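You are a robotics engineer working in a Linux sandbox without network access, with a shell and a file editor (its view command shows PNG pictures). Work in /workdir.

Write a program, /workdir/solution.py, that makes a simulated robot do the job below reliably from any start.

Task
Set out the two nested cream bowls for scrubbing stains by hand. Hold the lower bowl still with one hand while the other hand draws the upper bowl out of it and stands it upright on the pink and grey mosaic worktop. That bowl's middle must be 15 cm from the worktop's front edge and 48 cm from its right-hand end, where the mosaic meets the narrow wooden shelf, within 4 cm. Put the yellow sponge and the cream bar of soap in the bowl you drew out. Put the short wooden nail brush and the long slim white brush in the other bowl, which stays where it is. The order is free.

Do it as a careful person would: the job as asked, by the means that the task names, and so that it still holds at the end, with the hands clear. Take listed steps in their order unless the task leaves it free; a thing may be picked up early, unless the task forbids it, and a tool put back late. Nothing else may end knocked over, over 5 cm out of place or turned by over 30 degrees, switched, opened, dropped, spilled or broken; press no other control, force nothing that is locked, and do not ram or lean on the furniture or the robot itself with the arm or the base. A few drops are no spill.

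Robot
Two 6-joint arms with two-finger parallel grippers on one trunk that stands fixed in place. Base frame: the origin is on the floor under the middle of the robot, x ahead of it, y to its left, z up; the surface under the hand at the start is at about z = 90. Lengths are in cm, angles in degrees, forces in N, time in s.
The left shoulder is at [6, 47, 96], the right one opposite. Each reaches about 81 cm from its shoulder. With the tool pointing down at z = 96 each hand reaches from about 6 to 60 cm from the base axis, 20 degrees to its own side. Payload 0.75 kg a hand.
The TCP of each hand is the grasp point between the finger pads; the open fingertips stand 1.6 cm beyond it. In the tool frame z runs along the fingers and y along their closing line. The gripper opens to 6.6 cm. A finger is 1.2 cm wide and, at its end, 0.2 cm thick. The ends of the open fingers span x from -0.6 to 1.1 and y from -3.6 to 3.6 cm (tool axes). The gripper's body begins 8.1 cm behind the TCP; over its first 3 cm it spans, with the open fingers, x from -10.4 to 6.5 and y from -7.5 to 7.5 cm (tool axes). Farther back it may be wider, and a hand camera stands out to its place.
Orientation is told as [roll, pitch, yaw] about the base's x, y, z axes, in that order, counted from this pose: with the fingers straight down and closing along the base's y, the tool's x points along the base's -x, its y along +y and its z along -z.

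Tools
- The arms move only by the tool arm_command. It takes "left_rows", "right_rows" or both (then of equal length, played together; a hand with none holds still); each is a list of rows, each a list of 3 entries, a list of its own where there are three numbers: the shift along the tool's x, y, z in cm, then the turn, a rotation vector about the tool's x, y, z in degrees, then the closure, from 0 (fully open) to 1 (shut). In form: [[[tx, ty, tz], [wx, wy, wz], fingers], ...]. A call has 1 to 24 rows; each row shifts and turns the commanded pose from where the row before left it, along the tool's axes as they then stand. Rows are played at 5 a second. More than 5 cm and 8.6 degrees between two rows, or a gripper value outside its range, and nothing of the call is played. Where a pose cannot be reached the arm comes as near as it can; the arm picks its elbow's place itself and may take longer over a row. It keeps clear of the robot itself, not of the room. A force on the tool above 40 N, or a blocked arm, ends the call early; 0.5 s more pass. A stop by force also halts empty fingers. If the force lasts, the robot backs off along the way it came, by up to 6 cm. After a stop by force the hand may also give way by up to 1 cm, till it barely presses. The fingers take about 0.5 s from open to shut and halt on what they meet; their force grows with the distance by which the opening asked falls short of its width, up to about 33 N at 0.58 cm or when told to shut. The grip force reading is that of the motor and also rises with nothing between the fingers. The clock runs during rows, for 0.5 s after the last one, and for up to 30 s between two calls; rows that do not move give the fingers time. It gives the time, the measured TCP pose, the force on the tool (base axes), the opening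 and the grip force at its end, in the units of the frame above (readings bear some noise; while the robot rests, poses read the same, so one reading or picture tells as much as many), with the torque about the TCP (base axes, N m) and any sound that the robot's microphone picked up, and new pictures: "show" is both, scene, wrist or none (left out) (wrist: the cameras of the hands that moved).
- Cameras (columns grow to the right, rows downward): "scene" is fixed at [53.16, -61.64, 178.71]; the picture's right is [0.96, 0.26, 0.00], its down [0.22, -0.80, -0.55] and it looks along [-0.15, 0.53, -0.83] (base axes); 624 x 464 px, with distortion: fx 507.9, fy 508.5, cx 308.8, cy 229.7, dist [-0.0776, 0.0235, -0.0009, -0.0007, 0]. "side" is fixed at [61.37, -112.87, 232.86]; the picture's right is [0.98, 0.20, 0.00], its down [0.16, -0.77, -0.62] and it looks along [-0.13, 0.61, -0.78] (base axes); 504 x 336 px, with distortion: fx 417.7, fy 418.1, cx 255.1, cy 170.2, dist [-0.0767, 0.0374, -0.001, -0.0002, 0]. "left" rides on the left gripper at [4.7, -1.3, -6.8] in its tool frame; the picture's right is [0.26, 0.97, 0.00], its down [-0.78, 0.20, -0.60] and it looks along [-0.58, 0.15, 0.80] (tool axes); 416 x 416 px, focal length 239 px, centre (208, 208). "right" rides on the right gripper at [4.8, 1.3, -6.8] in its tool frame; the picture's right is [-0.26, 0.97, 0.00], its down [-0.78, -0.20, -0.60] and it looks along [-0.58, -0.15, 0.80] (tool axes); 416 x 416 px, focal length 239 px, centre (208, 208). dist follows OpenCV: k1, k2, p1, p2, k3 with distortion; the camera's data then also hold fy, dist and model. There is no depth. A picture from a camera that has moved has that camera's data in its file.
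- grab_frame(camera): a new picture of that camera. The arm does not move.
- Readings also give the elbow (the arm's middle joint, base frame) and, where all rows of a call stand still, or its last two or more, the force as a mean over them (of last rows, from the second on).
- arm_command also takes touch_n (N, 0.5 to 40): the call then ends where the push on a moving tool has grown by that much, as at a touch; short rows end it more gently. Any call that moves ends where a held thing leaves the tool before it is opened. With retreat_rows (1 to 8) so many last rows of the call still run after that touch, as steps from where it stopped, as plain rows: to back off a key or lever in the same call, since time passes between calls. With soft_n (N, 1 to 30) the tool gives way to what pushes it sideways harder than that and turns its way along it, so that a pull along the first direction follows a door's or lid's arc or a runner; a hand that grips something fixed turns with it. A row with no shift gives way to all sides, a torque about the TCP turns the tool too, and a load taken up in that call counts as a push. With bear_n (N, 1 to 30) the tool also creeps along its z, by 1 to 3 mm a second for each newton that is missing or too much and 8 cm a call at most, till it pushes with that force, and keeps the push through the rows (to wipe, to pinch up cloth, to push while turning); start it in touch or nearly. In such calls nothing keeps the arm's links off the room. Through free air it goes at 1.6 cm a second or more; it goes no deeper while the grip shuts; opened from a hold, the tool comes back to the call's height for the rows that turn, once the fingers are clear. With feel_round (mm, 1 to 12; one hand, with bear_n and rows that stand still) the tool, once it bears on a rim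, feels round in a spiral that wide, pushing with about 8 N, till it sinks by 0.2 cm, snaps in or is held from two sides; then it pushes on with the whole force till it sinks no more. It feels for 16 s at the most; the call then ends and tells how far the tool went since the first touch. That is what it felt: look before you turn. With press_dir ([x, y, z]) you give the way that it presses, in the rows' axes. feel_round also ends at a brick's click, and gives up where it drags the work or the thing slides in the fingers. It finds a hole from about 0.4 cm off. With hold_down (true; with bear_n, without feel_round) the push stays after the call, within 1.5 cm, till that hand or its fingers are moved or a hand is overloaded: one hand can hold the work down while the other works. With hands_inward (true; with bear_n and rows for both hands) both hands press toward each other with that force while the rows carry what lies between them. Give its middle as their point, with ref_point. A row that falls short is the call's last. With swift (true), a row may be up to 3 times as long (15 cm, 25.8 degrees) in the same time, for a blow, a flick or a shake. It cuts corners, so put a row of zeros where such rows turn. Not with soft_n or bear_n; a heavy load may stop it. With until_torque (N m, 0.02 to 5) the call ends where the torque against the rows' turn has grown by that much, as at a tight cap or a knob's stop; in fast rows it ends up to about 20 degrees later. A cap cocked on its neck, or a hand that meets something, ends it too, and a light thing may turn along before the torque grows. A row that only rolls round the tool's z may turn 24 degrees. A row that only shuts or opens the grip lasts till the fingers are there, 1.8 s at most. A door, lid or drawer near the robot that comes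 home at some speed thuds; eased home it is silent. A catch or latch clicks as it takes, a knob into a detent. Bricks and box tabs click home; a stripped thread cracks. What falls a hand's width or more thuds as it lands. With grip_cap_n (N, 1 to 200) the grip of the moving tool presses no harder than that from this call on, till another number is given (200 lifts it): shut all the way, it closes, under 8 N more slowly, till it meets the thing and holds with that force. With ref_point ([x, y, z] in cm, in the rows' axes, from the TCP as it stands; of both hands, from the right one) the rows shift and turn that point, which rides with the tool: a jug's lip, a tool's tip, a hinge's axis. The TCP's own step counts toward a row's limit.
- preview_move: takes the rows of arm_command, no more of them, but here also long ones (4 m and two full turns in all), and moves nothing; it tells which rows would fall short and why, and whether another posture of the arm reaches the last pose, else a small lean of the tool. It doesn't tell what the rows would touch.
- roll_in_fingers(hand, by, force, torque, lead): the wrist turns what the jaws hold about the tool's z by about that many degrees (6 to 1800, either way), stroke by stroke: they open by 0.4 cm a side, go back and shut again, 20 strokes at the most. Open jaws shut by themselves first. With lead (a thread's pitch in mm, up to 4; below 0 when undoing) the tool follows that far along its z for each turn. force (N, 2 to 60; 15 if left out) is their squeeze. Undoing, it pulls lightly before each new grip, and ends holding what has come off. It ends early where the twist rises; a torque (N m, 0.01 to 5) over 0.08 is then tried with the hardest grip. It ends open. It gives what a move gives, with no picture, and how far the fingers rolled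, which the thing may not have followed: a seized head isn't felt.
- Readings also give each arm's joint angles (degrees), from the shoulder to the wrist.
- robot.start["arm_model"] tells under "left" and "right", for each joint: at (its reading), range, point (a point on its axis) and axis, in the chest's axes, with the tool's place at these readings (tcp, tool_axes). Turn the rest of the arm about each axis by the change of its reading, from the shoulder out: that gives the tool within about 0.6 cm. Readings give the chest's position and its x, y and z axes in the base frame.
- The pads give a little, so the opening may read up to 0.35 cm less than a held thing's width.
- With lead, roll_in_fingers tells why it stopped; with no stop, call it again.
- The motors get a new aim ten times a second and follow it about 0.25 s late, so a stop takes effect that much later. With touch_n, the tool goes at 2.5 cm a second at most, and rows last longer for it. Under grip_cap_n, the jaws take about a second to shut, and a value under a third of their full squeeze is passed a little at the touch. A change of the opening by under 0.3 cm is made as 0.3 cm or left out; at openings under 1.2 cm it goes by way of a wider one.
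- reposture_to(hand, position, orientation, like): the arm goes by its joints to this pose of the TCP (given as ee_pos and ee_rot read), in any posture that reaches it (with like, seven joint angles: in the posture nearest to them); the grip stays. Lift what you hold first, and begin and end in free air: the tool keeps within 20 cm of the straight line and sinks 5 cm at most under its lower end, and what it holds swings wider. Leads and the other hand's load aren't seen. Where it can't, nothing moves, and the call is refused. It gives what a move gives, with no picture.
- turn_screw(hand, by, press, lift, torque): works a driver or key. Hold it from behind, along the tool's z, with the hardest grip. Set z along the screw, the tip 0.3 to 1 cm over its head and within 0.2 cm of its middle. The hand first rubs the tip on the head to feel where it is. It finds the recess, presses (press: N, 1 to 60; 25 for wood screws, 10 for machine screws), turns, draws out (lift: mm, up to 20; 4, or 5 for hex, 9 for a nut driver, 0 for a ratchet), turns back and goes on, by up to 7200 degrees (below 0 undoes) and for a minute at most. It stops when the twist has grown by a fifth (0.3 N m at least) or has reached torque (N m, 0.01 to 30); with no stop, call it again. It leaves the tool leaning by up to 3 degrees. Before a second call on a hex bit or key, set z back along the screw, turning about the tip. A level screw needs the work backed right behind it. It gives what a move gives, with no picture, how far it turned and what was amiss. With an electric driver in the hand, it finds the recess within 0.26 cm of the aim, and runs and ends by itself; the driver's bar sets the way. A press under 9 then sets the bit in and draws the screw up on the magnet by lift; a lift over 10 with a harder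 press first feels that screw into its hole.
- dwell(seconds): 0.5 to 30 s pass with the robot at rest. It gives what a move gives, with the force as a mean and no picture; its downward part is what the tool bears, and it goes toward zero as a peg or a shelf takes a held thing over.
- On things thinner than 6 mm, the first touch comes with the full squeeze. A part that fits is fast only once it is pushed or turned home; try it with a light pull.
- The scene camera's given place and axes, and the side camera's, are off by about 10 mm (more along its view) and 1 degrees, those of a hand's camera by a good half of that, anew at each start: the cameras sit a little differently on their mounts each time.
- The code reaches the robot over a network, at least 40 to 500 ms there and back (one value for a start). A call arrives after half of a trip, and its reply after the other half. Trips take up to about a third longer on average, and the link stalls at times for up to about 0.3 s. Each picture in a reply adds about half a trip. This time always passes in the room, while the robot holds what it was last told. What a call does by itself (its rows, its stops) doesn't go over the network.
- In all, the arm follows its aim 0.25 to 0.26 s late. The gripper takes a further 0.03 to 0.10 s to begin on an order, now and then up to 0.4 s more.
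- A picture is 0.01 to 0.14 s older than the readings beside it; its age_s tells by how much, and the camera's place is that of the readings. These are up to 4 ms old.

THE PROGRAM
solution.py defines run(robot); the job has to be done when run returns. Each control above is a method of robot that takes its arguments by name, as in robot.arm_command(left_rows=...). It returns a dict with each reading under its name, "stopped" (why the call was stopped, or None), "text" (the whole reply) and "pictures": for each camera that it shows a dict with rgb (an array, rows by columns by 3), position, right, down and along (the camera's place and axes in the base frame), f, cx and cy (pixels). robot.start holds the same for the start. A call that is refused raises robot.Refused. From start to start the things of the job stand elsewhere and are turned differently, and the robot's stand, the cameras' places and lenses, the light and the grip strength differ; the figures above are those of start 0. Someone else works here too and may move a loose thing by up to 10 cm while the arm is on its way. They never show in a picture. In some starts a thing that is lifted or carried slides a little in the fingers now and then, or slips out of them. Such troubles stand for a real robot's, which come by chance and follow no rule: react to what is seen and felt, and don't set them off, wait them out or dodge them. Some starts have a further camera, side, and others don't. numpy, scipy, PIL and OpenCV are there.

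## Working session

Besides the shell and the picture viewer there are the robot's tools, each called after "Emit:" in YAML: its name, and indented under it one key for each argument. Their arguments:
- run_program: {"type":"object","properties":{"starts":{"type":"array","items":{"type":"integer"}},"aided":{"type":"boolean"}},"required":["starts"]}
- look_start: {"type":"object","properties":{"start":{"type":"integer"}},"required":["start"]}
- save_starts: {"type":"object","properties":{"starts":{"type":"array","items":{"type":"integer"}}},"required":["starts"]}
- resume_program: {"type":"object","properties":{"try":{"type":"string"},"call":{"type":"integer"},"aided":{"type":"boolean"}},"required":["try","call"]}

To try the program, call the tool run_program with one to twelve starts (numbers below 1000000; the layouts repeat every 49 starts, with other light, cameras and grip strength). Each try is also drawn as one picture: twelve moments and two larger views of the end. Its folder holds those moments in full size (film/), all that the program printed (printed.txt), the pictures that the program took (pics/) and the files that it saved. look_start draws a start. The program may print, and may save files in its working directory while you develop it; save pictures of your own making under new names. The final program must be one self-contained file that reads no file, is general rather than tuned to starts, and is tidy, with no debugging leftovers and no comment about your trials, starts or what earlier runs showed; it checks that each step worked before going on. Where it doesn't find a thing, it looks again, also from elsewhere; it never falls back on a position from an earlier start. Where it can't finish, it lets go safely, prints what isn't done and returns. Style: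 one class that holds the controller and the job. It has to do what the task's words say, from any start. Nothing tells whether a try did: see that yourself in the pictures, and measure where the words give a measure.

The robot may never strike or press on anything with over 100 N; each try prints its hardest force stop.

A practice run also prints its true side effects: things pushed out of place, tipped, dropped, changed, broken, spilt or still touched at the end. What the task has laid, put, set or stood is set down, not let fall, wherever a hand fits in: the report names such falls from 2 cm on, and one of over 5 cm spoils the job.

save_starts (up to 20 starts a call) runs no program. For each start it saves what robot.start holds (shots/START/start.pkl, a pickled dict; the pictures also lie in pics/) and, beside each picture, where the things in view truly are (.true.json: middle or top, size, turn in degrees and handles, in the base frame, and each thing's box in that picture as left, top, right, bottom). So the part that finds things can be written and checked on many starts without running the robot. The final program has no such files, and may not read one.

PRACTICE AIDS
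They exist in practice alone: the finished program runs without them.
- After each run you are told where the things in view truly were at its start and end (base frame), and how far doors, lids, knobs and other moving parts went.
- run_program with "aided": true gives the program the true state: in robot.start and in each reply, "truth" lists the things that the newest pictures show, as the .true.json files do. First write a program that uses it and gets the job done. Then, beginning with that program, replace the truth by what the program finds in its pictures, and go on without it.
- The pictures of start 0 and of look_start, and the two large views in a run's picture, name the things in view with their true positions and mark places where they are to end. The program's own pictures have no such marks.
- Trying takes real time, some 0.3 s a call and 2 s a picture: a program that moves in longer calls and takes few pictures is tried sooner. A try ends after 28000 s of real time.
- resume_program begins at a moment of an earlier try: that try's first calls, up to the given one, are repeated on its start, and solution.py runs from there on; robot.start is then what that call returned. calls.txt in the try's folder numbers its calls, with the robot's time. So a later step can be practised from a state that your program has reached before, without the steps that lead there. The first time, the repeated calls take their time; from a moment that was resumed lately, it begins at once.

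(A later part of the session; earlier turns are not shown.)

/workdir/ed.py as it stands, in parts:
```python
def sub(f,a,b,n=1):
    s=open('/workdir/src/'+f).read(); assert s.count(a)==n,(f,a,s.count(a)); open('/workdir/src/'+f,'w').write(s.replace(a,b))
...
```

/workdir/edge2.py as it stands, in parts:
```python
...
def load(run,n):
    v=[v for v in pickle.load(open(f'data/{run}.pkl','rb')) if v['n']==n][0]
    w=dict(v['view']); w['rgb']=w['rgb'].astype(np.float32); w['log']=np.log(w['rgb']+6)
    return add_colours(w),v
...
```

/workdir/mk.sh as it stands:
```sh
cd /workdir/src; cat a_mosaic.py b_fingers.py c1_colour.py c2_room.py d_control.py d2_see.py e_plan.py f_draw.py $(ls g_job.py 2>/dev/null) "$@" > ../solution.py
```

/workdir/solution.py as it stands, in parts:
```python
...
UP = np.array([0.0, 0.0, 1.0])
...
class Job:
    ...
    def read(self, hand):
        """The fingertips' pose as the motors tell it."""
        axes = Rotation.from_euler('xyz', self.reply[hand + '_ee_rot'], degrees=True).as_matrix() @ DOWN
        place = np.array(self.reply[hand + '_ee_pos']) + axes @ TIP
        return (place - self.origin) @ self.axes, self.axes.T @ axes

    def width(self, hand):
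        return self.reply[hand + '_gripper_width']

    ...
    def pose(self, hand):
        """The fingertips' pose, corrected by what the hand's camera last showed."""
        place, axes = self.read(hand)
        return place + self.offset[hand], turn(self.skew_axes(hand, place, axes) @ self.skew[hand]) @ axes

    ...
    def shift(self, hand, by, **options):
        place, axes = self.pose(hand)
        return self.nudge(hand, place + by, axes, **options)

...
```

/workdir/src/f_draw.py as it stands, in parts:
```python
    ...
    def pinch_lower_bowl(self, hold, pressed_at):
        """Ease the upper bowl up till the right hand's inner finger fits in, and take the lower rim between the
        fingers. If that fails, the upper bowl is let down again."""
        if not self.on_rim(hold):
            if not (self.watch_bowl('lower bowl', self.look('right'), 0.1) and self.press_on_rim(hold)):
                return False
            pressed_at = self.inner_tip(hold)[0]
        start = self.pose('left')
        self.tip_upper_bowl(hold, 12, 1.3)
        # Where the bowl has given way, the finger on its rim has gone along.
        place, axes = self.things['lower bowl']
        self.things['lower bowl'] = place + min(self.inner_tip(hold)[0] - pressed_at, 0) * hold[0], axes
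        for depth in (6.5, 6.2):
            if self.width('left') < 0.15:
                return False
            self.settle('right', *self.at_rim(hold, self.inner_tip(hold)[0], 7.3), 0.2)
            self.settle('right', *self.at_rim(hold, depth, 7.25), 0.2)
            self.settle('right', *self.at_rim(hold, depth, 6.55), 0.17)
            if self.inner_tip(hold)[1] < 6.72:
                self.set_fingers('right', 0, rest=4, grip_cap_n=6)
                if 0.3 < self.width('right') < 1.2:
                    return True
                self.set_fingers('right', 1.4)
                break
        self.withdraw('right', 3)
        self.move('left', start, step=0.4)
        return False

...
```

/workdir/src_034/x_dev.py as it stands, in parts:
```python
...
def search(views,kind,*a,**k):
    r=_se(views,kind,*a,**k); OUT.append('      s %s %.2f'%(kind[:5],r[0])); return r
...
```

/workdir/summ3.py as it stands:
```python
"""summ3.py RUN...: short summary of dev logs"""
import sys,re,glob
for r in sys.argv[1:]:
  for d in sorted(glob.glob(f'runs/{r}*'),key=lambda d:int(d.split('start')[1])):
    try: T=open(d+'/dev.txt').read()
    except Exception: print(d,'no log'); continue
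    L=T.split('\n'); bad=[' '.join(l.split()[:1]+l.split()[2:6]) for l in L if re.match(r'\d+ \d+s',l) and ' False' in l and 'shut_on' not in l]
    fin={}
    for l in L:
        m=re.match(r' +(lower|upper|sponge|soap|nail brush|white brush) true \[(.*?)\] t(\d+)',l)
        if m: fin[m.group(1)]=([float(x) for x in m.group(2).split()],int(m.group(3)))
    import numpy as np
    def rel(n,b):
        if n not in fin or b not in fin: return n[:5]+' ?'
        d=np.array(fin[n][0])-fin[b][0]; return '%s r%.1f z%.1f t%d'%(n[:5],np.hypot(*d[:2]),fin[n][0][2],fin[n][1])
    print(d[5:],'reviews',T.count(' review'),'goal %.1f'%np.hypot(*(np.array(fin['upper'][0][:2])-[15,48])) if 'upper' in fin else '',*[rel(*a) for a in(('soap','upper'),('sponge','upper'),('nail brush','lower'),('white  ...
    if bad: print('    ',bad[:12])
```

```bash
cd /workdir && python - <<'E'
import pickle,numpy as np
np.set_printoptions(precision=2,suppress=True,linewidth=220)
for run,a,b in (('035_start165',43,64),('035_start153',43,67),('035_start76',43,56)):
    L=pickle.load(open(f'runs/{run}/log.pkl','rb'))
    w=[t for t in L[0][2]['truth'] if t['name']=='mosaic worktop'][0]['top']; o=np.array([w[0]-26,w[1]-34,90])
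    print(run)
    for i in range(a,b+1):
        n,k,r=L[i]
        B=['%s t%s'%(t['centre']-o,t['tilt']) for t in r.get('truth',[]) if t['name']=='cereal bowl']
        h='L' if 'left_rows' in k else 'R' if 'right_rows' in k else '-'
        if 'right_ee_pos' in r: print(i,h,'L',r['left_ee_pos']-o,r['left_gripper_width'],'R',r['right_ee_pos']-o,r['right_gripper_width'],r['right_wrist_force'],*B)
E
```

```text
035_start165
43 L L [14.93 36.94  9.59] 2.59 R [15.81 20.04  8.32] 1.5 [-0.4, -1.8, 7.5] [15.1 29.4  3.4] t0 [15.1 29.8  5.9] t0
44 L L [14.89 36.83  9.59] 0.45 R [15.8  20.07  8.32] 1.5 [-0.1, -1.2, 6.2] [15.1 29.5  3.4] t0 [15.1 29.9  5.9] t0
45 L L [14.83 37.16  9.85] 0.42 R [15.81 20.07  8.32] 1.5 [0.4, -0.6, 6.3] [15.  29.5  3.4] t0 [14.7 29.8  6.6] t6
46 R L [14.8  37.18  9.85] 0.42 R [15.78 20.    8.33] 1.47 [-3.8, -2.7, -7.4] [15.  29.5  3.4] t0 [14.7 29.8  6.6] t6
47 R L [14.8  37.19  9.86] 0.42 R [15.81 20.05  8.5 ] 1.44 [-0.4, 0.3, -9.5] [15.  29.5  3.4] t0 [14.7 29.8  6.6] t6
48 R L [14.79 37.2   9.88] 0.42 R [15.87 20.17  8.82] 1.44 [1.1, 1.7, -7.7] [15.  29.5  3.4] t0 [14.7 29.8  6.6] t6
49 R L [14.89 37.34  9.88] 0.42 R [15.99 20.53  9.03] 1.4 [-13.4, -14.0, -1.9] [15.  29.6  3.4] t0 [14.8 29.9  6.6] t5
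50 R L [15.05 37.52  9.87] 0.42 R [16.12 20.71  8.7 ] 1.36 [-10.9, -15.0, -0.4] [14.9 29.7  3.5] t1 [15.  30.1  6.4] t4
51 R L [15.04 37.57  9.87] 0.42 R [16.04 20.77  8.67] 1.36 [-14.0, -17.2, -2.4] [14.9 29.7  3.5] t1 [14.9 30.2  6.4] t4
52 R L [15.11 37.68  9.9 ] 0.45 R [16.01 20.88  8.46] 1.36 [0.0, -10.2, 6.0] [14.9 29.9  3.5] t1 [14.9 30.3  6.3] t3
53 R L [15.09 37.7   9.98] 0.45 R [15.95 20.9   8.31] 1.36 [0.8, -10.1, 7.4] [14.9 30.   3.4] t0 [14.9 30.4  6.3] t2
54 R L [15.1  37.74  9.99] 0.45 R [15.95 20.92  8.26] 1.4 [6.7, -7.1, 13.1] [14.9 30.   3.4] t0 [14.9 30.4  6.3] t2
55 R L [15.09 37.75 10.01] 0.45 R [15.64 20.93  8.27] 1.36 [0.6, -8.1, -6.6] [14.8 30.   3.4] t0 [14.8 30.4  6.3] t2
56 R L [15.05 37.77 10.02] 0.45 R [15.62 20.97  8.35] 1.36 [-0.8, -7.0, -8.7] [14.8 30.   3.4] t0 [14.8 30.4  6.3] t2
57 R L [15.12 37.8   9.97] 0.45 R [15.79 21.02  8.72] 1.33 [1.8, -6.0, -8.0] [14.8 30.1  3.4] t0 [14.9 30.5  6.5] t4
58 R L [15.22 37.93 10.  ] 0.42 R [15.99 21.14  9.  ] 1.29 [8.7, -3.6, -2.3] [14.8 30.2  3.4] t0 [15.  30.6  6.6] t5
59 R L [15.23 37.96 10.01] 0.42 R [16.04 21.16  9.01] 1.29 [11.8, -4.4, 1.0] [14.8 30.2  3.4] t0 [15.1 30.6  6.7] t5
60 R L [15.22 37.97 10.02] 0.42 R [16.02 21.17  8.95] 1.33 [9.2, -5.4, 4.4] [14.8 30.2  3.4] t0 [15.  30.6  6.6] t5
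61 R L [15.21 37.98 10.03] 0.45 R [15.83 21.21  8.34] 1.33 [2.7, -9.9, 7.3] [14.9 30.2  3.4] t0 [14.9 30.7  6.3] t2
62 R L [15.22 37.98 10.05] 0.45 R [15.8  21.21  8.28] 1.36 [3.3, -10.4, 9.2] [14.8 30.3  3.4] t0 [14.9 30.7  6.3] t2
63 R L [14.77 37.56 10.14] 0.45 R [15.89 19.12 14.83] 1.44 [-0.9, 1.6, -9.0] [14.9 30.2  3.4] t0 [14.6 30.2  6.6] t3
64 L L [14.82 36.84  9.96] 0.42 R [15.92 19.13 14.98] 1.44 [1.7, 1.9, -7.7] [14.9 30.1  3.5] t2 [15.  29.9  6. ] t2
035_start153
43 L L [16.5  36.57  9.09] 0.4 R [18.58 20.28  7.55] 1.48 [-2.0, -1.8, 7.2] [18.  29.3  3.4] t1 [17.9 29.7  5.9] t1
44 L L [16.35 36.95  8.91] 0.4 R [18.56 20.38  7.57] 1.52 [0.5, 0.4, 6.4] [17.9 29.4  3.4] t0 [17.7 29.7  6.2] t3
45 R L [16.35 36.99  8.91] 0.4 R [18.47 20.2   7.6 ] 1.45 [0.6, 1.0, -8.0] [17.9 29.4  3.4] t0 [17.7 29.8  6.2] t3
46 R L [16.37 37.03  8.92] 0.4 R [18.52 20.31  8.  ] 1.45 [1.4, 0.3, -7.4] [17.9 29.4  3.4] t0 [17.7 29.8  6.2] t3
47 R L [16.53 37.18  8.93] 0.4 R [18.6  20.8   8.18] 1.4 [-14.7, -10.6, -2.2] [17.8 29.6  3.4] t1 [17.9 30.   6.1] t2
48 R L [16.71 37.38  8.92] 0.4 R [18.66 21.01  8.03] 1.4 [-14.7, -12.6, -1.1] [17.8 29.8  3.5] t1 [18.  30.2  6.1] t2
49 R L [16.74 37.46  8.92] 0.42 R [18.66 21.1   7.92] 1.4 [17.0, 3.0, 2.0] [17.9 29.8  3.5] t1 [18.1 30.3  6. ] t1
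50 R L [16.75 37.49  8.95] 0.42 R [18.63 21.16  7.7 ] 1.4 [11.1, -2.8, 4.3] [17.9 30.   3.4] t0 [18.1 30.4  5.9] t0
51 R L [16.78 37.56  8.98] 0.42 R [18.57 21.22  7.63] 1.43 [1.2, -8.6, 4.5] [17.9 30.1  3.4] t0 [18.1 30.5  5.9] t0
52 R L [16.77 37.57  8.98] 0.42 R [18.57 21.23  7.64] 1.43 [-9.7, -12.0, 2.2] [17.9 30.1  3.4] t0 [18.1 30.5  5.9] t0
53 R L [16.76 37.58  8.99] 0.42 R [18.49 21.23  7.62] 1.45 [-10.1, -12.6, 3.3] [17.9 30.1  3.4] t0 [18.  30.5  5.9] t1
54 R L [16.75 37.6   9.  ] 0.42 R [18.2  21.28  7.69] 1.4 [9.8, -2.3, -1.5] [17.9 30.1  3.4] t0 [18.  30.5  5.9] t0
55 R L [16.74 37.6   9.02] 0.42 R [18.24 21.29  7.72] 1.4 [6.1, -2.2, -4.1] [17.9 30.1  3.4] t0 [18.  30.5  6. ] t0
56 R L [16.72 37.61  9.05] 0.42 R [18.26 21.3   7.78] 1.38 [0.5, -5.4, -7.2] [17.9 30.1  3.4] t0 [18.  30.5  6. ] t0
57 R L [16.61 37.51  9.05] 0.42 R [18.27 21.7   8.38] 1.43 [7.6, 0.3, -5.6] [17.9 30.1  3.4] t0 [17.9 30.4  6.1] t1
58 R L [16.59 37.49  9.08] 0.42 R [18.34 21.67  8.43] 1.45 [15.6, 7.4, -0.3] [17.9 30.1  3.4] t0 [17.9 30.4  6.2] t1
59 R L [16.53 37.45  9.11] 0.42 R [18.36 21.26  8.27] 1.45 [3.6, 3.4, 1.0] [17.9 30.1  3.4] t0 [17.9 30.3  6.1] t1
60 R L [16.53 37.45  9.13] 0.45 R [18.54 21.32  8.06] 1.45 [-14.0, -6.4, -0.9] [17.9 30.1  3.4] t0 [17.9 30.4  6. ] t0
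61 R L [16.56 37.49  9.15] 0.45 R [18.71 21.44  7.9 ] 1.48 [3.8, -1.0, 10.5] [17.9 30.1  3.4] t0 [17.9 30.4  6. ] t1
62 R L [16.58 37.5   9.16] 0.45 R [18.7  21.46  7.83] 1.52 [1.1, -3.1, 11.3] [17.9 30.1  3.4] t1 [17.9 30.5  6. ] t1
63 R L [16.58 37.5   9.18] 0.45 R [18.69 21.45  7.79] 1.55 [7.1, -0.5, 15.4] [17.9 30.1  3.4] t1 [17.9 30.5  6. ] t1
64 R L [16.58 37.5   9.21] 0.45 R [18.67 21.44  7.78] 1.57 [7.1, -2.3, 17.0] [17.9 30.1  3.4] t1 [17.9 30.5  6. ] t2
65 R L [16.56 37.51  9.22] 0.45 R [18.64 21.45  7.98] 1.45 [8.1, 5.8, -4.0] [17.9 30.1  3.4] t0 [17.9 30.4  6.1] t1
66 R L [16.54 37.49  9.27] 0.45 R [18.34 19.36 14.83] 1.45 [0.1, 0.6, -8.6] [17.9 30.1  3.4] t0 [17.9 30.4  6.2] t0
67 L L [16.49 36.69  9.26] 0.4 R [18.35 19.34 14.93] 1.45 [1.0, 2.2, -6.2] [17.9 30.   3.5] t2 [17.9 29.8  6. ] t2
035_start76
43 R L [ 8.02 58.86 23.49] 6.6 R [18.16 21.05  7.6 ] 1.4 [19.3, 10.2, 2.9] [14.8 29.1  3.4] t0 [14.7 29.5  5.9] t0
44 R L [ 8.01 58.86 23.5 ] 6.6 R [18.22 21.11  8.11] 1.4 [1.1, 1.8, -2.2] [14.8 29.1  3.4] t0 [14.7 29.5  5.9] t0
45 R L [ 8.01 58.86 23.5 ] 6.6 R [18.33 21.09  7.95] 1.4 [13.8, 7.5, 4.2] [14.8 29.1  3.4] t0 [14.7 29.5  5.9] t0
46 R L [ 8.01 58.86 23.51] 6.6 R [18.28 21.01  7.58] 1.4 [5.2, 3.1, 6.3] [14.8 29.1  3.4] t0 [14.7 29.5  5.9] t0
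47 R L [ 8.01 58.86 23.52] 6.6 R [18.31 21.02  7.41] 1.43 [5.0, 2.0, 7.6] [14.8 29.1  3.4] t0 [14.7 29.5  5.9] t0
48 R L [ 8.   58.86 23.52] 6.6 R [18.33 21.01  7.38] 1.45 [-2.2, -2.0, 7.0] [14.8 29.1  3.4] t0 [14.7 29.5  5.9] t0
49 L L [10.62 38.83 16.21] 2.6 R [18.37 20.99  7.33] 1.45 [-5.2, -4.0, 5.2] [14.8 29.1  3.4] t0 [14.7 29.5  5.9] t0
51 L L [11.53 38.03 12.69] 2.6 R [18.39 20.98  7.31] 1.45 [-6.0, -5.0, 5.1] [14.8 29.1  3.4] t0 [14.7 29.5  5.9] t0
52 L L [11.44 38.11 12.21] 2.6 R [18.39 20.98  7.3 ] 1.45 [-3.2, -4.5, 5.1] [14.8 29.1  3.4] t0 [14.7 29.5  5.9] t0
54 L L [11.79 37.73 10.1 ] 2.6 R [18.41 20.97  7.29] 1.45 [-5.2, -3.9, 5.0] [14.8 29.1  3.4] t0 [14.7 29.5  5.9] t0
55 L L [11.87 37.47  9.1 ] 2.6 R [18.41 20.97  7.28] 1.45 [-5.4, -4.5, 4.8] [14.8 29.1  3.4] t0 [14.7 29.5  5.9] t0
56 L L [11.96 37.41  9.06] 0.37 R [18.39 20.97  6.92] 1.4 [-1.9, -2.3, 2.9] [14.6 29.2  3.5] t1 [14.4 29.6  5.9] t1
```

```bash
cd /workdir && cp -r src src_035 && python - <<'E'
from ed import sub
sub('f_draw.py','''        # Where the bowl has given way, the finger on its rim has gone along.
''','''        # Where the bowl has given way, the finger on its rim has gone along.
''')
sub('f_draw.py','''        for depth in (6.5, 6.2):
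            if self.width('left') < 0.15:
''','''        for depth, rise in ((6.5, 0.3), (6.2, 0.9)):
            self.shift('left', max(start[0][2] + rise - self.pose('left')[0][2], 0) * UP, rest=1)
            if self.width('left') < 0.15:
''')
E
sh mk.sh x_dev.py; python -c "import ast;ast.parse(open('solution.py').read())"; python - <<'E'
import glob,re
done=sorted({int(re.search(r'start(\d+)',f).group(1)) for f in glob.glob('/workdir/runs/*_start*')})
print(done)
print(sorted({d%49 for d in done}))
E
```

```text
[0, 1, 2, 3, 4, 5, 6, 7, 8, 9, 10, 11, 12, 13, 14, 15, 16, 17, 18, 19, 20, 21, 22, 23, 24, 25, 26, 27, 28, 29, 30, 31, 32, 33, 34, 35, 36, 37, 38, 39, 53, 54, 57, 58, 59, 60, 61, 62, 63, 64, 65, 66, 67, 68, 70, 71, 72, 74, 76, 81, 84, 98, 100, 102, 103, 109, 111, 112, 118, 120, 122, 124, 125, 126, 127, 129, 133, 134, 136, 148, 149, 150, 153, 154, 155, 156, 157, 159, 162, 163, 165, 168, 170, 171, 175, 177, 180, 181, 184]
[0, 1, 2, 3, 4, 5, 6, 7, 8, 9, 10, 11, 12, 13, 14, 15, 16, 17, 18, 19, 20, 21, 22, 23, 24, 25, 26, 27, 28, 29, 30, 31, 32, 33, 34, 35, 36, 37, 38, 39]
```

Emit:
run_program:
  starts: [153,165,197,200,203,206,209,212,215,218,221,224]
  aided: true

```text
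start 153: the program ran to its end; ended at 381 s after 242 calls; force stops 0; side effects: none; picture: runs/036_start153/film.png
truly, at the start (base frame, cm): cereal bowl middle [46.0, -6.0, 93.4], turned -90.0 degrees; cereal bowl middle [46.0, -6.0, 95.9], turned -108.0 degrees; mosaic worktop top [54.0, -1.0, 90.0], turned -90.0 degrees; nail brush middle [59.1, -27.2, 91.7], turned 77.0 degrees; stain brush middle [36.9, -24.8, 91.3], turned -147.0 degrees; sponge middle [56.0, 11.5, 91.4]; soap bar middle [55.0, 27.0, 91.0], turned 97.0 degrees
truly, at the end (base frame, cm): cereal bowl middle [46.1, -5.4, 93.4], turned -96.0 degrees; cereal bowl middle [41.3, 13.2, 93.4], turned -111.0 degrees; mosaic worktop top [54.0, -1.0, 90.0], turned -90.0 degrees; nail brush middle [45.6, -5.2, 93.6], turned 76.0 degrees; stain brush middle [47.9, -3.0, 96.1], turned -177.0 degrees; sponge middle [41.4, 13.3, 95.2]; soap bar middle [41.2, 13.2, 92.8], turned 90.0 degrees
truly, parts that move: tap lever turns from 0 (shut) to 90 (open) degrees: 0 at the start, 0 to 0 on the way, 0 at the end; tap spout turns from 0 (shut) to 40 (open) degrees: 0 at the start, 0 to 0 on the way, 0 at the end; worktop light switch turns from 0 (shut) to 12 (open) degrees: 0 at the start, 0 to 0 on the way, 0 at the end

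start 165: the program ran to its end; ended at 465 s after 270 calls; force stops 0; side effects: none; picture: runs/036_start165/film.png
truly, at the start (base frame, cm): cereal bowl middle [38.1, -1.0, 93.4], turned -90.0 degrees; cereal bowl middle [38.1, -1.0, 95.9], turned -108.0 degrees; mosaic worktop top [49.0, 4.0, 90.0], turned -90.0 degrees; nail brush middle [34.7, -19.4, 91.7], turned 41.0 degrees; stain brush middle [49.5, -25.8, 91.3], turned 55.0 degrees; sponge middle [51.0, 16.5, 91.4]; soap bar middle [44.5, 32.8, 91.0], turned -154.0 degrees; detergent drawer middle [35.0, 18.2, 77.9], slid to 0.0 (shut 0.0, open 15.0); soap box lid middle [65.5, -41.2, 90.4], turned -90.0 degrees
truly, at the end (base frame, cm): cereal bowl middle [38.5, 0.2, 93.4], turned -102.0 degrees; cereal bowl middle [36.5, 18.5, 93.4], turned -109.0 degrees; mosaic worktop top [49.0, 4.0, 90.0], turned -90.0 degrees; nail brush middle [38.2, 0.3, 93.8], turned 58.0 degrees; stain brush middle [40.9, 2.1, 96.2], turned 167.0 degrees; sponge middle [36.4, 17.9, 95.2]; soap bar middle [36.7, 18.5, 92.8], turned -31.0 degrees; detergent drawer middle [35.0, 18.2, 77.9], slid to 0.0 (shut 0.0, open 15.0)
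truly, parts that move: detergent drawer slides from 0 (shut) to 150 (open) mm: 0 at the start, 0 to 0 on the way, 0 at the end; tap lever turns from 0 (shut) to 90 (open) degrees: 0 at the start, 0 to 0 on the way, 0 at the end; tap spout turns from 0 (shut) to 40 (open) degrees: 0 at the start, 0 to 0 on the way, 0 at the end; worktop light switch turns from 0 (shut) to 12 (open) degrees: 0 at the start, 0 to 0 on the way, 0 at the end

start 197: the program ran to its end; ended at 371 s after 229 calls; force stops 0; side effects: none; picture: runs/036_start197/film.png
truly, at the start (base frame, cm): cereal bowl middle [38.4, -11.0, 93.4], turned -90.0 degrees; cereal bowl middle [38.4, -11.0, 95.9], turned -108.0 degrees; mosaic worktop top [49.0, -6.0, 90.0], turned -90.0 degrees; nail brush middle [43.4, -24.0, 91.7], turned -90.0 degrees; stain brush middle [37.7, -34.1, 91.3], turned 78.0 degrees; sponge middle [51.0, 6.5, 91.4]; soap bar middle [43.0, 22.0, 91.0], turned 101.0 degrees; tap spout middle [70.5, 49.1, 114.8], turned to 0.0 degrees (shut 0.0, open 40.0)
truly, at the end (base frame, cm): cereal bowl middle [38.5, -10.6, 93.4], turned -91.0 degrees; cereal bowl middle [36.4, 8.2, 93.4], turned -107.0 degrees; mosaic worktop top [49.0, -6.0, 90.0], turned -90.0 degrees; nail brush middle [38.6, -11.1, 93.5], turned 178.0 degrees; stain brush middle [42.1, -8.0, 95.8], turned 89.0 degrees; sponge middle [35.8, 8.1, 95.3]; soap bar middle [36.4, 8.4, 92.8], turned 105.0 degrees; soap box lid middle [65.5, -51.2, 90.4], turned -90.0 degrees
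truly, parts that move: tap spout turns from 0 (shut) to 40 (open) degrees: 0 at the start, 0 to 0 on the way, 0 at the end; tap lever turns from 0 (shut) to 90 (open) degrees: 0 at the start, 0 to 0 on the way, 0 at the end

start 200: the program ran to its end; ended at 505 s after 313 calls; force stops 0; side effects: none; picture: runs/036_start200/film.png
truly, at the start (base frame, cm): cereal bowl middle [42.4, -11.0, 93.4], turned -90.0 degrees; cereal bowl middle [42.4, -11.0, 95.9], turned -108.0 degrees; mosaic worktop top [54.0, -6.0, 90.0], turned -90.0 degrees; nail brush middle [58.6, -17.5, 91.7], turned -134.0 degrees; stain brush middle [49.4, -35.0, 91.3], turned -109.0 degrees; sponge middle [56.0, 6.5, 91.4]; soap bar middle [47.1, 24.2, 91.0], turned 59.0 degrees
truly, at the end (base frame, cm): cereal bowl middle [42.4, -10.7, 93.4], turned -90.0 degrees; cereal bowl middle [41.5, 8.7, 93.4], turned -111.0 degrees; mosaic worktop top [54.0, -6.0, 90.0], turned -90.0 degrees; nail brush middle [42.4, -10.1, 93.4], turned -179.0 degrees; stain brush middle [45.8, -11.7, 95.9], turned 111.0 degrees; sponge middle [41.6, 8.8, 95.3]; soap bar middle [41.5, 8.6, 92.8], turned 14.0 degrees; detergent drawer middle [40.0, 8.2, 77.9], slid to 0.0 (shut 0.0, open 15.0)
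truly, parts that move: detergent drawer slides from 0 (shut) to 150 (open) mm: 0 at the start, 0 to 0 on the way, 0 at the end; tap lever turns from 0 (shut) to 90 (open) degrees: 0 at the start, 0 to 0 on the way, 0 at the end; tap spout turns from 0 (shut) to 40 (open) degrees: 0 at the start, 0 to 0 on the way, 0 at the end

start 203: the program ran to its end; ended at 325 s after 219 calls; force stops 0; side effects: none; picture: runs/036_start203/film.png
truly, at the start (base frame, cm): cereal bowl middle [41.7, -6.0, 93.4], turned -90.0 degrees; cereal bowl middle [41.7, -6.0, 95.9], turned -108.0 degrees; mosaic worktop top [54.0, -1.0, 90.0], turned -90.0 degrees; nail brush middle [45.2, -28.5, 91.7], turned -178.0 degrees; stain brush middle [31.2, -24.8, 91.3], turned -179.0 degrees; sponge middle [56.0, 11.5, 91.4]; soap bar middle [37.9, 27.8, 91.0], turned 21.0 degrees
truly, at the end (base frame, cm): cereal bowl middle [41.9, -5.5, 93.4], turned -90.0 degrees; cereal bowl middle [42.0, 13.5, 93.4], turned -105.0 degrees; mosaic worktop top [54.0, -1.0, 90.0], turned -90.0 degrees; nail brush middle [42.5, -5.7, 93.6], turned -137.0 degrees; stain brush middle [43.2, -3.9, 96.4], turned 84.0 degrees; sponge middle [42.1, 13.6, 95.3]; soap bar middle [41.9, 13.5, 92.8], turned 31.0 degrees; detergent drawer middle [40.0, 13.2, 77.9], slid to 0.0 (shut 0.0, open 15.0)
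truly, parts that move: detergent drawer slides from 0 (shut) to 150 (open) mm: 0 at the start, 0 to 0 on the way, 0 at the end; tap lever turns from 0 (shut) to 90 (open) degrees: 0 at the start, 0 to 0 on the way, 0 at the end; tap spout turns from 0 (shut) to 40 (open) degrees: 0 at the start, 0 to 0 on the way, 0 at the end

start 206: the program ran to its end; ended at 322 s after 214 calls; force stops 0; side effects: none; picture: runs/036_start206/film.png
truly, at the start (base frame, cm): cereal bowl middle [38.3, -6.0, 93.4], turned -90.0 degrees; cereal bowl middle [38.3, -6.0, 95.9], turned -108.0 degrees; mosaic worktop top [49.0, -1.0, 90.0], turned -90.0 degrees; nail brush middle [42.9, -31.3, 91.7], turned -92.0 degrees; stain brush middle [28.5, -19.7, 91.2], turned -104.0 degrees; sponge middle [51.0, 11.5, 91.4]; soap bar middle [43.1, 30.4, 91.0], turned 24.0 degrees
truly, at the end (base frame, cm): cereal bowl middle [38.2, -5.7, 93.4], turned -90.0 degrees; cereal bowl middle [36.7, 13.8, 93.4], turned -108.0 degrees; mosaic worktop top [49.0, -1.0, 90.0], turned -90.0 degrees; nail brush middle [38.6, -6.2, 93.6], turned -119.0 degrees; stain brush middle [39.4, -3.4, 96.1], turned 118.0 degrees; sponge middle [37.1, 13.9, 95.2]; soap bar middle [36.7, 13.7, 92.8], turned 90.0 degrees; soap box lid middle [65.5, -46.2, 90.4], turned -90.0 degrees
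truly, parts that move: tap lever turns from 0 (shut) to 90 (open) degrees: 0 at the start, 0 to 0 on the way, 0 at the end; tap spout turns from 0 (shut) to 40 (open) degrees: 0 at the start, 0 to 0 on the way, 0 at the end

start 209: the program ran to its end; ended at 498 s after 309 calls; force stops 0; side effects: none; picture: runs/036_start209/film.png
truly, at the start (base frame, cm): cereal bowl middle [37.0, -6.0, 93.4], turned -90.0 degrees; cereal bowl middle [37.0, -6.0, 95.9], turned -108.0 degrees; mosaic worktop top [49.0, -1.0, 90.0], turned -90.0 degrees; nail brush middle [55.5, -16.6, 91.7], turned 27.0 degrees; stain brush middle [34.4, -28.4, 91.3], turned -32.0 degrees; sponge middle [51.0, 11.5, 91.4]; soap bar middle [29.4, 28.7, 91.0], turned -137.0 degrees
truly, at the end (base frame, cm): cereal bowl middle [36.9, -5.7, 93.4], turned -90.0 degrees; cereal bowl middle [36.4, 13.7, 93.4], turned -110.0 degrees; mosaic worktop top [49.0, -1.0, 90.0], turned -90.0 degrees; nail brush middle [36.7, -5.1, 93.6], turned 1.0 degrees; stain brush middle [33.0, -8.0, 95.7], turned 91.0 degrees; sponge middle [36.0, 14.0, 95.3]; soap bar middle [36.4, 13.6, 92.8], turned -75.0 degrees

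start 212: the program ran to its end; ended at 376 s after 222 calls; force stops 0; side effects: none; picture: runs/036_start212/film.png
truly, at the start (base frame, cm): cereal bowl middle [43.3, -6.0, 93.4], turned -90.0 degrees; cereal bowl middle [43.3, -6.0, 95.9], turned -108.0 degrees; mosaic worktop top [54.0, -1.0, 90.0], turned -90.0 degrees; nail brush middle [43.9, -20.7, 91.7], turned 14.0 degrees; stain brush middle [36.3, -30.3, 91.3], turned -77.0 degrees; sponge middle [56.0, 11.5, 91.4]; soap bar middle [55.6, 28.4, 91.0], turned 3.0 degrees
truly, at the end (base frame, cm): cereal bowl middle [43.2, -5.9, 93.4], turned -90.0 degrees; cereal bowl middle [41.7, 13.4, 93.4], turned -108.0 degrees; mosaic worktop top [54.0, -1.0, 90.0], turned -90.0 degrees; nail brush middle [43.6, -6.3, 93.6], turned 44.0 degrees; stain brush middle [44.8, -3.9, 96.1], turned 104.0 degrees; sponge middle [41.6, 14.5, 95.2]; soap bar middle [41.6, 13.3, 92.8], turned 90.0 degrees
truly, parts that move: tap lever turns from 0 (shut) to 90 (open) degrees: 0 at the start, 0 to 0 on the way, 0 at the end; tap spout turns from 0 (shut) to 40 (open) degrees: 0 at the start, 0 to 0 on the way, 0 at the end

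start 215: the program ran to its end; ended at 425 s after 240 calls; force stops 0; side effects: none; picture: runs/036_start215/film.png
truly, at the start (base frame, cm): cereal bowl middle [38.2, -1.0, 93.4], turned -90.0 degrees; cereal bowl middle [38.2, -1.0, 95.9], turned -108.0 degrees; mosaic worktop top [49.0, 4.0, 90.0], turned -90.0 degrees; nail brush middle [42.1, -15.2, 91.7], turned 8.0 degrees; stain brush middle [30.1, -24.1, 91.2], turned 9.0 degrees; sponge middle [51.0, 16.5, 91.4]; soap bar middle [34.3, 34.5, 91.0], turned -63.0 degrees; detergent drawer middle [35.0, 18.2, 77.9], slid to 0.0 (shut 0.0, open 15.0); soap box lid middle [65.5, -41.2, 90.4], turned -90.0 degrees; washer power button middle [26.3, 7.2, 73.9], slid to -0.0 (shut 0.0, open 0.2)
truly, at the end (base frame, cm): cereal bowl middle [38.3, -0.7, 93.4], turned -91.0 degrees; cereal bowl middle [36.3, 18.7, 93.4], turned -110.0 degrees; mosaic worktop top [49.0, 4.0, 90.0], turned -90.0 degrees; nail brush middle [37.8, -0.4, 93.6], turned 60.0 degrees; stain brush middle [38.7, -5.1, 95.9], turned -21.0 degrees; sponge middle [35.9, 19.1, 95.3]; soap bar middle [36.3, 18.6, 92.8], turned -74.0 degrees; detergent drawer middle [35.0, 18.2, 77.9], slid to 0.0 (shut 0.0, open 15.0); washer temperature button middle [26.3, -4.2, 73.9], slid to -0.0 (shut 0.0, open 0.2); washer power button middle [26.3, 7.2, 73.9], slid to -0.0 (shut 0.0, open 0.2)
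truly, parts that move: detergent drawer slides from 0 (shut) to 150 (open) mm: 0 at the start, 0 to 0 on the way, 0 at the end; washer power button slides from 0 (shut) to 2 (open) mm: -0 at the start, -0 to -0 on the way, -0 at the end; washer spin button slides from 0 (shut) to 2 (open) mm: -0 at the start, -0 to -0 on the way, -0 at the end; washer temperature button slides from 0 (shut) to 2 (open) mm: -0 at the start, -0 to -0 on the way, -0 at the end; washer programme button slides from 0 (shut) to 2 (open) mm: -0 at the start, -0 to -0 on the way, -0 at the end; washer option button slides from 0 (shut) to 2 (open) mm: -0 at the start, -0 to -0 on the way, -0 at the end; tap lever turns from 0 (shut) to 90 (open) degrees: 0 at the start, 0 to 0 on the way, 0 at the end; tap spout turns from 0 (shut) to 40 (open) degrees: 0 at the start, 0 to 0 on the way, 0 at the end

start 218: the program ran to its end; ended at 479 s after 272 calls; force stops 0; side effects: none; picture: runs/036_start218/film.png
truly, at the start (base frame, cm): cereal bowl middle [37.9, -11.0, 93.4], turned -90.0 degrees; cereal bowl middle [37.9, -11.0, 95.9], turned -108.0 degrees; mosaic worktop top [49.0, -6.0, 90.0], turned -90.0 degrees; nail brush middle [47.5, -26.0, 91.7], turned 25.0 degrees; stain brush middle [38.2, -32.1, 91.3], turned -90.0 degrees; sponge middle [51.0, 6.5, 91.4]; soap bar middle [48.1, 23.1, 91.0], turned -112.0 degrees; tap spout middle [70.5, 49.1, 114.8], turned to 0.0 degrees (shut 0.0, open 40.0)
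truly, at the end (base frame, cm): cereal bowl middle [37.8, -10.9, 93.4], turned -88.0 degrees; cereal bowl middle [36.7, 7.8, 93.4], turned -103.0 degrees; mosaic worktop top [49.0, -6.0, 90.0], turned -90.0 degrees; nail brush middle [37.9, -11.6, 93.6], turned 1.0 degrees; stain brush middle [34.8, -10.1, 96.1], turned -69.0 degrees; sponge middle [36.4, 7.8, 95.2]; soap bar middle [36.8, 7.9, 92.8], turned -163.0 degrees; soap box lid middle [65.5, -51.2, 90.4], turned -90.0 degrees
truly, parts that move: tap spout turns from 0 (shut) to 40 (open) degrees: 0 at the start, 0 to 0 on the way, 0 at the end; tap lever turns from 0 (shut) to 90 (open) degrees: 0 at the start, 0 to 0 on the way, 0 at the end

start 221: the program ran to its end; ended at 364 s after 224 calls; force stops 0; side effects: none; picture: runs/036_start221/film.png
truly, at the start (base frame, cm): cereal bowl middle [42.5, -6.0, 93.4], turned -90.0 degrees; cereal bowl middle [42.5, -6.0, 95.9], turned -108.0 degrees; mosaic worktop top [54.0, -1.0, 90.0], turned -90.0 degrees; nail brush middle [58.5, -24.6, 91.7], turned 81.0 degrees; stain brush middle [46.7, -24.9, 91.3], turned 140.0 degrees; sponge middle [56.0, 11.5, 91.4]; soap bar middle [45.7, 30.7, 91.0], turned -15.0 degrees
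truly, at the end (base frame, cm): cereal bowl middle [42.8, -6.0, 93.4], turned -90.0 degrees; cereal bowl middle [41.4, 13.4, 93.4], turned -104.0 degrees; mosaic worktop top [54.0, -1.0, 90.0], turned -90.0 degrees; nail brush middle [42.4, -6.5, 93.5], turned -1.0 degrees; stain brush middle [45.7, -3.5, 96.0], turned 88.0 degrees; sponge middle [41.3, 13.5, 95.3]; soap bar middle [41.5, 13.3, 92.8], turned -150.0 degrees
truly, parts that move: tap lever turns from 0 (shut) to 90 (open) degrees: 0 at the start, 0 to 0 on the way, 0 at the end; tap spout turns from 0 (shut) to 40 (open) degrees: 0 at the start, 0 to 0 on the way, 0 at the end; worktop light switch turns from 0 (shut) to 12 (open) degrees: 0 at the start, 0 to 0 on the way, 0 at the end

start 224: the program ran to its end; ended at 393 s after 222 calls; force stops 0; side effects: none; picture: runs/036_start224/film.png
truly, at the start (base frame, cm): cereal bowl middle [44.0, -11.0, 93.4], turned -90.0 degrees; cereal bowl middle [44.0, -11.0, 95.9], turned -108.0 degrees; mosaic worktop top [54.0, -6.0, 90.0], turned -90.0 degrees; nail brush middle [58.3, -28.6, 91.7], turned -3.0 degrees; stain brush middle [31.9, -32.7, 91.3], turned 18.0 degrees; sponge middle [56.0, 6.5, 91.4]; soap bar middle [50.8, 21.8, 91.0], turned -82.0 degrees
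truly, at the end (base frame, cm): cereal bowl middle [44.2, -10.7, 93.4], turned -92.0 degrees; cereal bowl middle [41.8, 7.9, 93.4], turned -108.0 degrees; mosaic worktop top [54.0, -6.0, 90.0], turned -90.0 degrees; nail brush middle [44.4, -11.2, 93.6], turned 30.0 degrees; stain brush middle [46.1, -9.3, 96.2], turned 89.0 degrees; sponge middle [41.8, 8.0, 95.2]; soap bar middle [41.7, 8.0, 92.8], turned -149.0 degrees
truly, parts that move: tap spout turns from 0 (shut) to 40 (open) degrees: 0 at the start, 0 to 0 on the way, 0 at the end; tap lever turns from 0 (shut) to 90 (open) degrees: 0 at the start, 0 to 0 on the way, 0 at the end
```

```bash
cd /workdir && python summ3.py 036; python slips2.py | grep 036
```

```text
036_start153 | reviews | 7 | goal 1.7 | soap r0.1 z2.8 t2 | spong r0.1 z5.2 t0 | nail  r0.5 z3.6 t9 | white r3.0 z6.1 t21 | 1 stops | 
     ['149 take right nail brush']
036_start165 | reviews | 9 | goal 1.6 | soap r0.2 z2.8 t2 | spong r0.6 z5.2 t0 | nail  r0.3 z3.8 t172 | white r3.1 z6.2 t20 | 2 stops | 
     ['75 watch soap False', '75 take left soap False', '162 take right nail brush', '179 take right nail brush', '241 watch_bowl lower bowl False']
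036_start197 | reviews | 6 | goal 1.6 | soap r0.2 z2.8 t2 | spong r0.6 z5.3 t0 | nail  r0.5 z3.5 t9 | white r4.4 z5.8 t32 | 0 stops | 
     ['122 look left False']
036_start200 | reviews | 7 | goal 1.7 | soap r0.1 z2.8 t2 | spong r0.1 z5.3 t0 | nail  r0.6 z3.4 t78 | white r3.5 z5.9 t27 | 1 stops | 
036_start203 | reviews | 6 | goal 1.1 | soap r0.1 z2.8 t2 | spong r0.1 z5.3 t0 | nail  r0.6 z3.6 t9 | white r2.1 z6.4 t52 | 0 stops | 
     ['13 look right False']
036_start206 | reviews | 6 | goal 1.5 | soap r0.1 z2.8 t2 | spong r0.4 z5.2 t0 | nail  r0.6 z3.6 t12 | white r2.6 z6.1 t19 | 0 stops | 
036_start209 | reviews | 11 | goal 1.7 | soap r0.1 z2.8 t2 | spong r0.5 z5.3 t0 | nail  r0.6 z3.6 t12 | white r4.5 z5.7 t30 | 0 stops | 
     ['183 watch white brush False', '183 take right white brush', '203 watch white brush False', '203 take right white brush', '222 watch white brush False', '222 take right white brush', '239 watch white brush False', '239 take right white brush', '258 watch white brush False', '258 take right white brush']
036_start212 | reviews | 6 | goal 1.4 | soap r0.1 z2.8 t3 | spong r1.1 z5.2 t0 | nail  r0.6 z3.6 t9 | white r2.6 z6.1 t19 | 0 stops | 
036_start215 | reviews | 7 | goal 1.8 | soap r0.1 z2.8 t1 | spong r0.6 z5.3 t0 | nail  r0.6 z3.6 t9 | white r4.4 z5.9 t29 | 0 stops | 
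     ['18 watch_bowl lower bowl False', '18 hold_lower_bowl False l [']
036_start218 | reviews | 6 | goal 1.3 | soap r0.1 z2.8 t3 | spong r0.3 z5.2 t0 | nail  r0.7 z3.6 t10 | white r3.1 z6.1 t21 | 0 stops | 
     ['125 look left False', '127 look left False']
036_start221 | reviews | 6 | goal 1.6 | soap r0.1 z2.8 t2 | spong r0.1 z5.3 t0 | nail  r0.6 z3.5 t9 | white r3.8 z6.0 t27 | 0 stops | 
036_start224 | reviews | 6 | goal 1.2 | soap r0.1 z2.8 t3 | spong r0.1 z5.2 t0 | nail  r0.5 z3.6 t9 | white r2.4 z6.2 t18 | 0 stops | 
036_start153  nail  h 5.0 lean [12.5 18.2] closing [ 1.  -0.3  0.1] flew [0.5 0.8] 0.9 tilt 0 F 8.2 w 0.9
036_start165  nail  h 9.5 lean [15.4  3.9] closing [ 0.6 -0.8  0.1] flew [2.7 2. ] 3.3 tilt 180 F 9.1 w 0.77
036_start165  nail  h 6.9 lean [16.  -5.5] closing [ 0.2 -1.   0.2] flew [-1.1 -0.6] 1.2 tilt 180 F 9.1 w 1.05
036_start200  nail  h 11.2 lean [18.8  4.4] closing [ 0.6 -0.8  0.1] flew [ 9.  -6.3] 11.0 tilt 77 F 9.4 w 0.0
```

```bash
cd /workdir && awk '/^17[0-9] /{f=1} f' runs/036_start209/dev.txt | grep -v "lower true\|upper true\|sponge true\|soap true\|nail brush true\| [fs] \(lower\|upper\|spong\|soap\|nail\)" | head -120; echo; sed -n 1,40p runs/036_start215/dev.txt
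```

```text
173 257s review  
      white brush true [11.4  6.6  1.3] t0 err [-0.08  0.12  0.  ] -1 
      s white 0.93
      f white n5 0.44
181 266s inspect right white brush  r [ 4.98  4.28 19.06] lag [ 0.19  0.22 -1.05] w 6.55 
      white brush true [11.4  6.6  1.3] t0 err [-3.58 -0.1   0.  ] -179
      f white n1 0.59
183 281s watch white brush False 
      white brush true [11.4  6.6  1.3] t0 err [-3.51  0.22  0.  ] -6
183 281s take right white brush False r [ 9.4   3.46 15.12] lag [-0.13  0.01 -0.  ] w 6.55 
      white brush true [11.4  6.6  1.3] t0 err [-3.51  0.22  0.  ] -6
      s white 0.67
      f white n4 0.76
189 285s review  
      white brush true [11.4  6.6  1.3] t0 err [-0.06  0.12  0.  ] -1 
      s white 0.92
      f white n5 0.45
197 294s inspect right white brush  r [ 5.1   4.11 19.11] lag [ 0.33  0.04 -1.07] w 6.55 
      white brush true [11.4  6.6  1.3] t0 err [-5.89 -0.31  0.  ] 1
      f white n1 0.49
200 312s watch white brush True 
      white brush true [11.4  6.6  1.3] t0 err [-5.97 -0.2   0.  ] 0
      f white n1 0.40
203 317s watch white brush False 
      white brush true [11.4  6.6  1.3] t0 err [-5.97 -0.2   0.  ] 0
203 317s take right white brush False r [8.48 0.53 3.67] lag [-0.1   0.08  0.49] w 4.15 
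      white brush true [11.4  6.6  1.3] t0 err [-5.97 -0.2   0.  ] 0
      s white 0.64
      f white n4 0.77
211 328s review  
      white brush true [11.4  6.6  1.3] t0 err [-0.09  0.11  0.  ] -1 
      s white 0.93
      f white n5 0.45
219 337s inspect right white brush  r [ 5.25  4.25 19.12] lag [ 0.42  0.15 -1.  ] w 6.55 
      white brush true [11.4  6.6  1.3] t0 err [-3.08 -0.42  0.  ] 179
      f white n1 0.51
222 355s watch white brush False 
      white brush true [11.4  6.6  1.3] t0 err [-3.57  0.15  0.  ] -2
222 355s take right white brush False r [12.19  2.9  16.43] lag [-0.35 -0.07  0.75] w 6.55 
      white brush true [11.4  6.6  1.3] t0 err [-3.57  0.15  0.  ] -2
      s white 0.66
      f white n4 0.74
229 364s review  
      white brush true [11.4  6.6  1.3] t0 err [-0.1  0.1  0. ] -1 
      s white 0.95
      f white n5 0.46
237 373s inspect right white brush  r [ 5.11  4.14 18.96] lag [ 0.28  0.03 -1.16] w 6.55 
      white brush true [11.4  6.6  1.3] t0 err [-5.85 -0.26  0.  ] 1
      f white n1 0.65
239 385s watch white brush False 
      white brush true [11.4  6.6  1.3] t0 err [-6.13 -0.22  0.  ] 177
239 385s take right white brush False r [ 8.35 -1.34 14.72] lag [ 0.17 -0.02 -0.95] w 6.55 
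      white brush true [11.4  6.6  1.3] t0 err [-6.13 -0.22  0.  ] 177
      s white 0.65
      f white n4 0.74
245 389s review  
      white brush true [11.4  6.6  1.3] t0 err [-0.08  0.11  0.  ] -1 
      s white 0.93
      f white n5 0.48
253 398s inspect right white brush  r [ 5.03  4.21 18.99] lag [ 0.2   0.16 -1.17] w 6.55 
      white brush true [11.4  6.6  1.3] t0 err [-5.88 -0.29  0.  ] 1
      f white n1 0.45
255 410s watch white brush True 
      white brush true [11.4  6.6  1.3] t0 err [-5.97 -0.24  0.  ] 0
      f white n1 0.35
258 414s watch white brush False 
      white brush true [11.4  6.6  1.3] t0 err [-5.97 -0.24  0.  ] 0
258 414s take right white brush False r [ 7.27 -1.08  3.67] lag [-0.24 -0.02  0.54] w 4.03 
      white brush true [11.4  6.6  1.3] t0 err [-5.97 -0.24  0.  ] 0
      s white 0.65
      f white n4 0.74
265 420s review  
      white brush true [11.4  6.6  1.3] t0 err [-0.07  0.1   0.  ] -1 
      s white 0.94
      f white n5 0.45
273 429s inspect right white brush  r [ 5.26  4.14 18.88] lag [ 0.44  0.11 -1.21] w 6.61 
      white brush true [11.4  6.6  1.3] t0 err [-3.13 -0.47  0.  ] 180
      f white n1 0.48
275 441s watch white brush True 
      white brush true [11.4  6.6  1.3] t0 err [-2.85  0.14  0.  ] 180
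      f white n1 0.42
278 446s watch white brush True 
      white brush true [11.4  6.6  1.3] t0 err [-2.92  0.14  0.  ] 177
283 455s shut_on right white brush True r [9.06 3.98 0.43] lag [-0.14  0.05  0.  ] w 1.22 
      white brush true [11.   6.8  1.3] t0 err [-2.85 -0.51  0.  ] -179
283 455s feels_right right white brush True r [9.06 3.98 0.43] lag [-0.14  0.05  0.  ] w 1.22 
      white brush true [11.   6.8  1.3] t0 err [-2.85 -0.51  0.  ] -179
284 458s take right white brush True r [ 8.95  3.94 14.97] lag [-0.21  0.01 -0.14] w 1.22 
      white brush true [11.   6.7 15.9] t1 err [-2.91 -0.18 -0.17] 179
286 464s watch_bowl lower bowl True l [ 8.11 57.76 20.83] lag [ 0.11 -0.21 -0.17] w 6.58 r [ 8.77 26.11 18.45] lag [-0.12 -0.33  0.21] w 1.22 
297 479s let_go right  r [11.07 26.11  4.68] lag [-0.26 -0.05  0.15] w 2.00
299 484s shut_on right white brush False r [ 8.71 26.   17.69] lag [-0.12 -0.17  0.18] w 0.06 
      white brush true [10.  27.   5.7] t30 err [-0.84  0.49  0.1 ] 179
300 486s let_go right  r [ 8.68 25.98 17.71] lag [-0.14 -0.19  0.2 ] w 6.61
300 486s lay right white brush lower bowl  r [ 8.68 25.98 17.71] lag [-0.14 -0.19  0.2 ] w 6.61 
      white brush true [10.  27.   5.7] t30 err [-0.84  0.49  0.1 ] 179 
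301 486s note_arrival white brush lower bowl  
      white brush true [10.  27.   5.7] t30 err [-0.74  0.52  0.72] 179 
      s white 0.00
307 494s review  
      white brush true [10.  27.   5.7] t30 err [-0.87  0.39  0.72] 179 
0 stops

      s stack 1.19
      s spong 1.74
      f spong n7 0.92
      s soap 1.87
      f soap n7 0.68
      s nail  1.78
      s nail  1.45
      f nail  n7 0.71
      s white 0.72
      f white n7 0.75
12 19s review  
      lower true [15.2 29.   3.4] t0 err [ 0.02  0.15 -0.  ] lean [0. 0.] 
      upper true [15.2 29.   5.9] t0 err [ 0.03  0.1  -0.  ] lean [0. 0.] 
      sponge true [28.  46.5  1.4] t0 err [ 0.01  0.06 -0.  ] 0 
      soap true [11.3 64.5  1. ] t0 err [-0.02  0.07  0.  ] 1 
      nail brush true [19.1 14.8  1.7] t0 err [-0.08 -0.06 -0.  ] 0 
      white brush true [7.1 5.9 1.2] t1 err [0.18 0.26 0.1 ] -1
15 31s watch_bowl lower bowl True l [ 7.83 58.09 21.1 ] lag [-0.13  0.2   0.12] w 6.60 r [21.31 19.23 12.4 ] lag [ 0.24 -0.07 -0.3 ] w 1.38 
      lower true [15.2 29.   3.4] t0 err [-0.15  0.04 -0.  ] lean [0. 0.]
18 35s watch_bowl lower bowl False l [ 7.81 58.1  21.13] lag [-0.16  0.21  0.15] w 6.60 r [19.6  21.02  7.42] lag [ 0.23 -0.3  -0.26] w 1.38 
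      lower true [15.2 29.   3.4] t0 err [-0.15  0.04 -0.  ] lean [0. 0.]
18 35s hold_lower_bowl False l [ 7.81 58.1  21.13] lag [-0.16  0.21  0.15] w 6.60 r [19.6  21.02  7.42] lag [ 0.23 -0.3  -0.26] w 1.38 
      lower true [15.2 29.   3.4] t0 err [-0.15  0.04 -0.  ] lean [0. 0.] 
      upper true [15.2 29.   5.9] t0 err [-0.14 -0.03 -0.  ] lean [0. 0.]
19 38s let_go right  r [19.56 20.99  7.36] lag [ 0.18 -0.33 -0.32] w 1.68
      s lower 0.77
      f stack n4 0.15
      f lower n4 0.21
      s lower 0.77
      f lower n4 0.21
      s lower 0.80
      f stack n6 0.75
      f lower n6 0.54
      s stack 0.92
      s spong 1.58
      f spong n6 0.89
      s soap 1.87
      f soap n6 0.67
      s nail  1.64
      s nail  1.33
```

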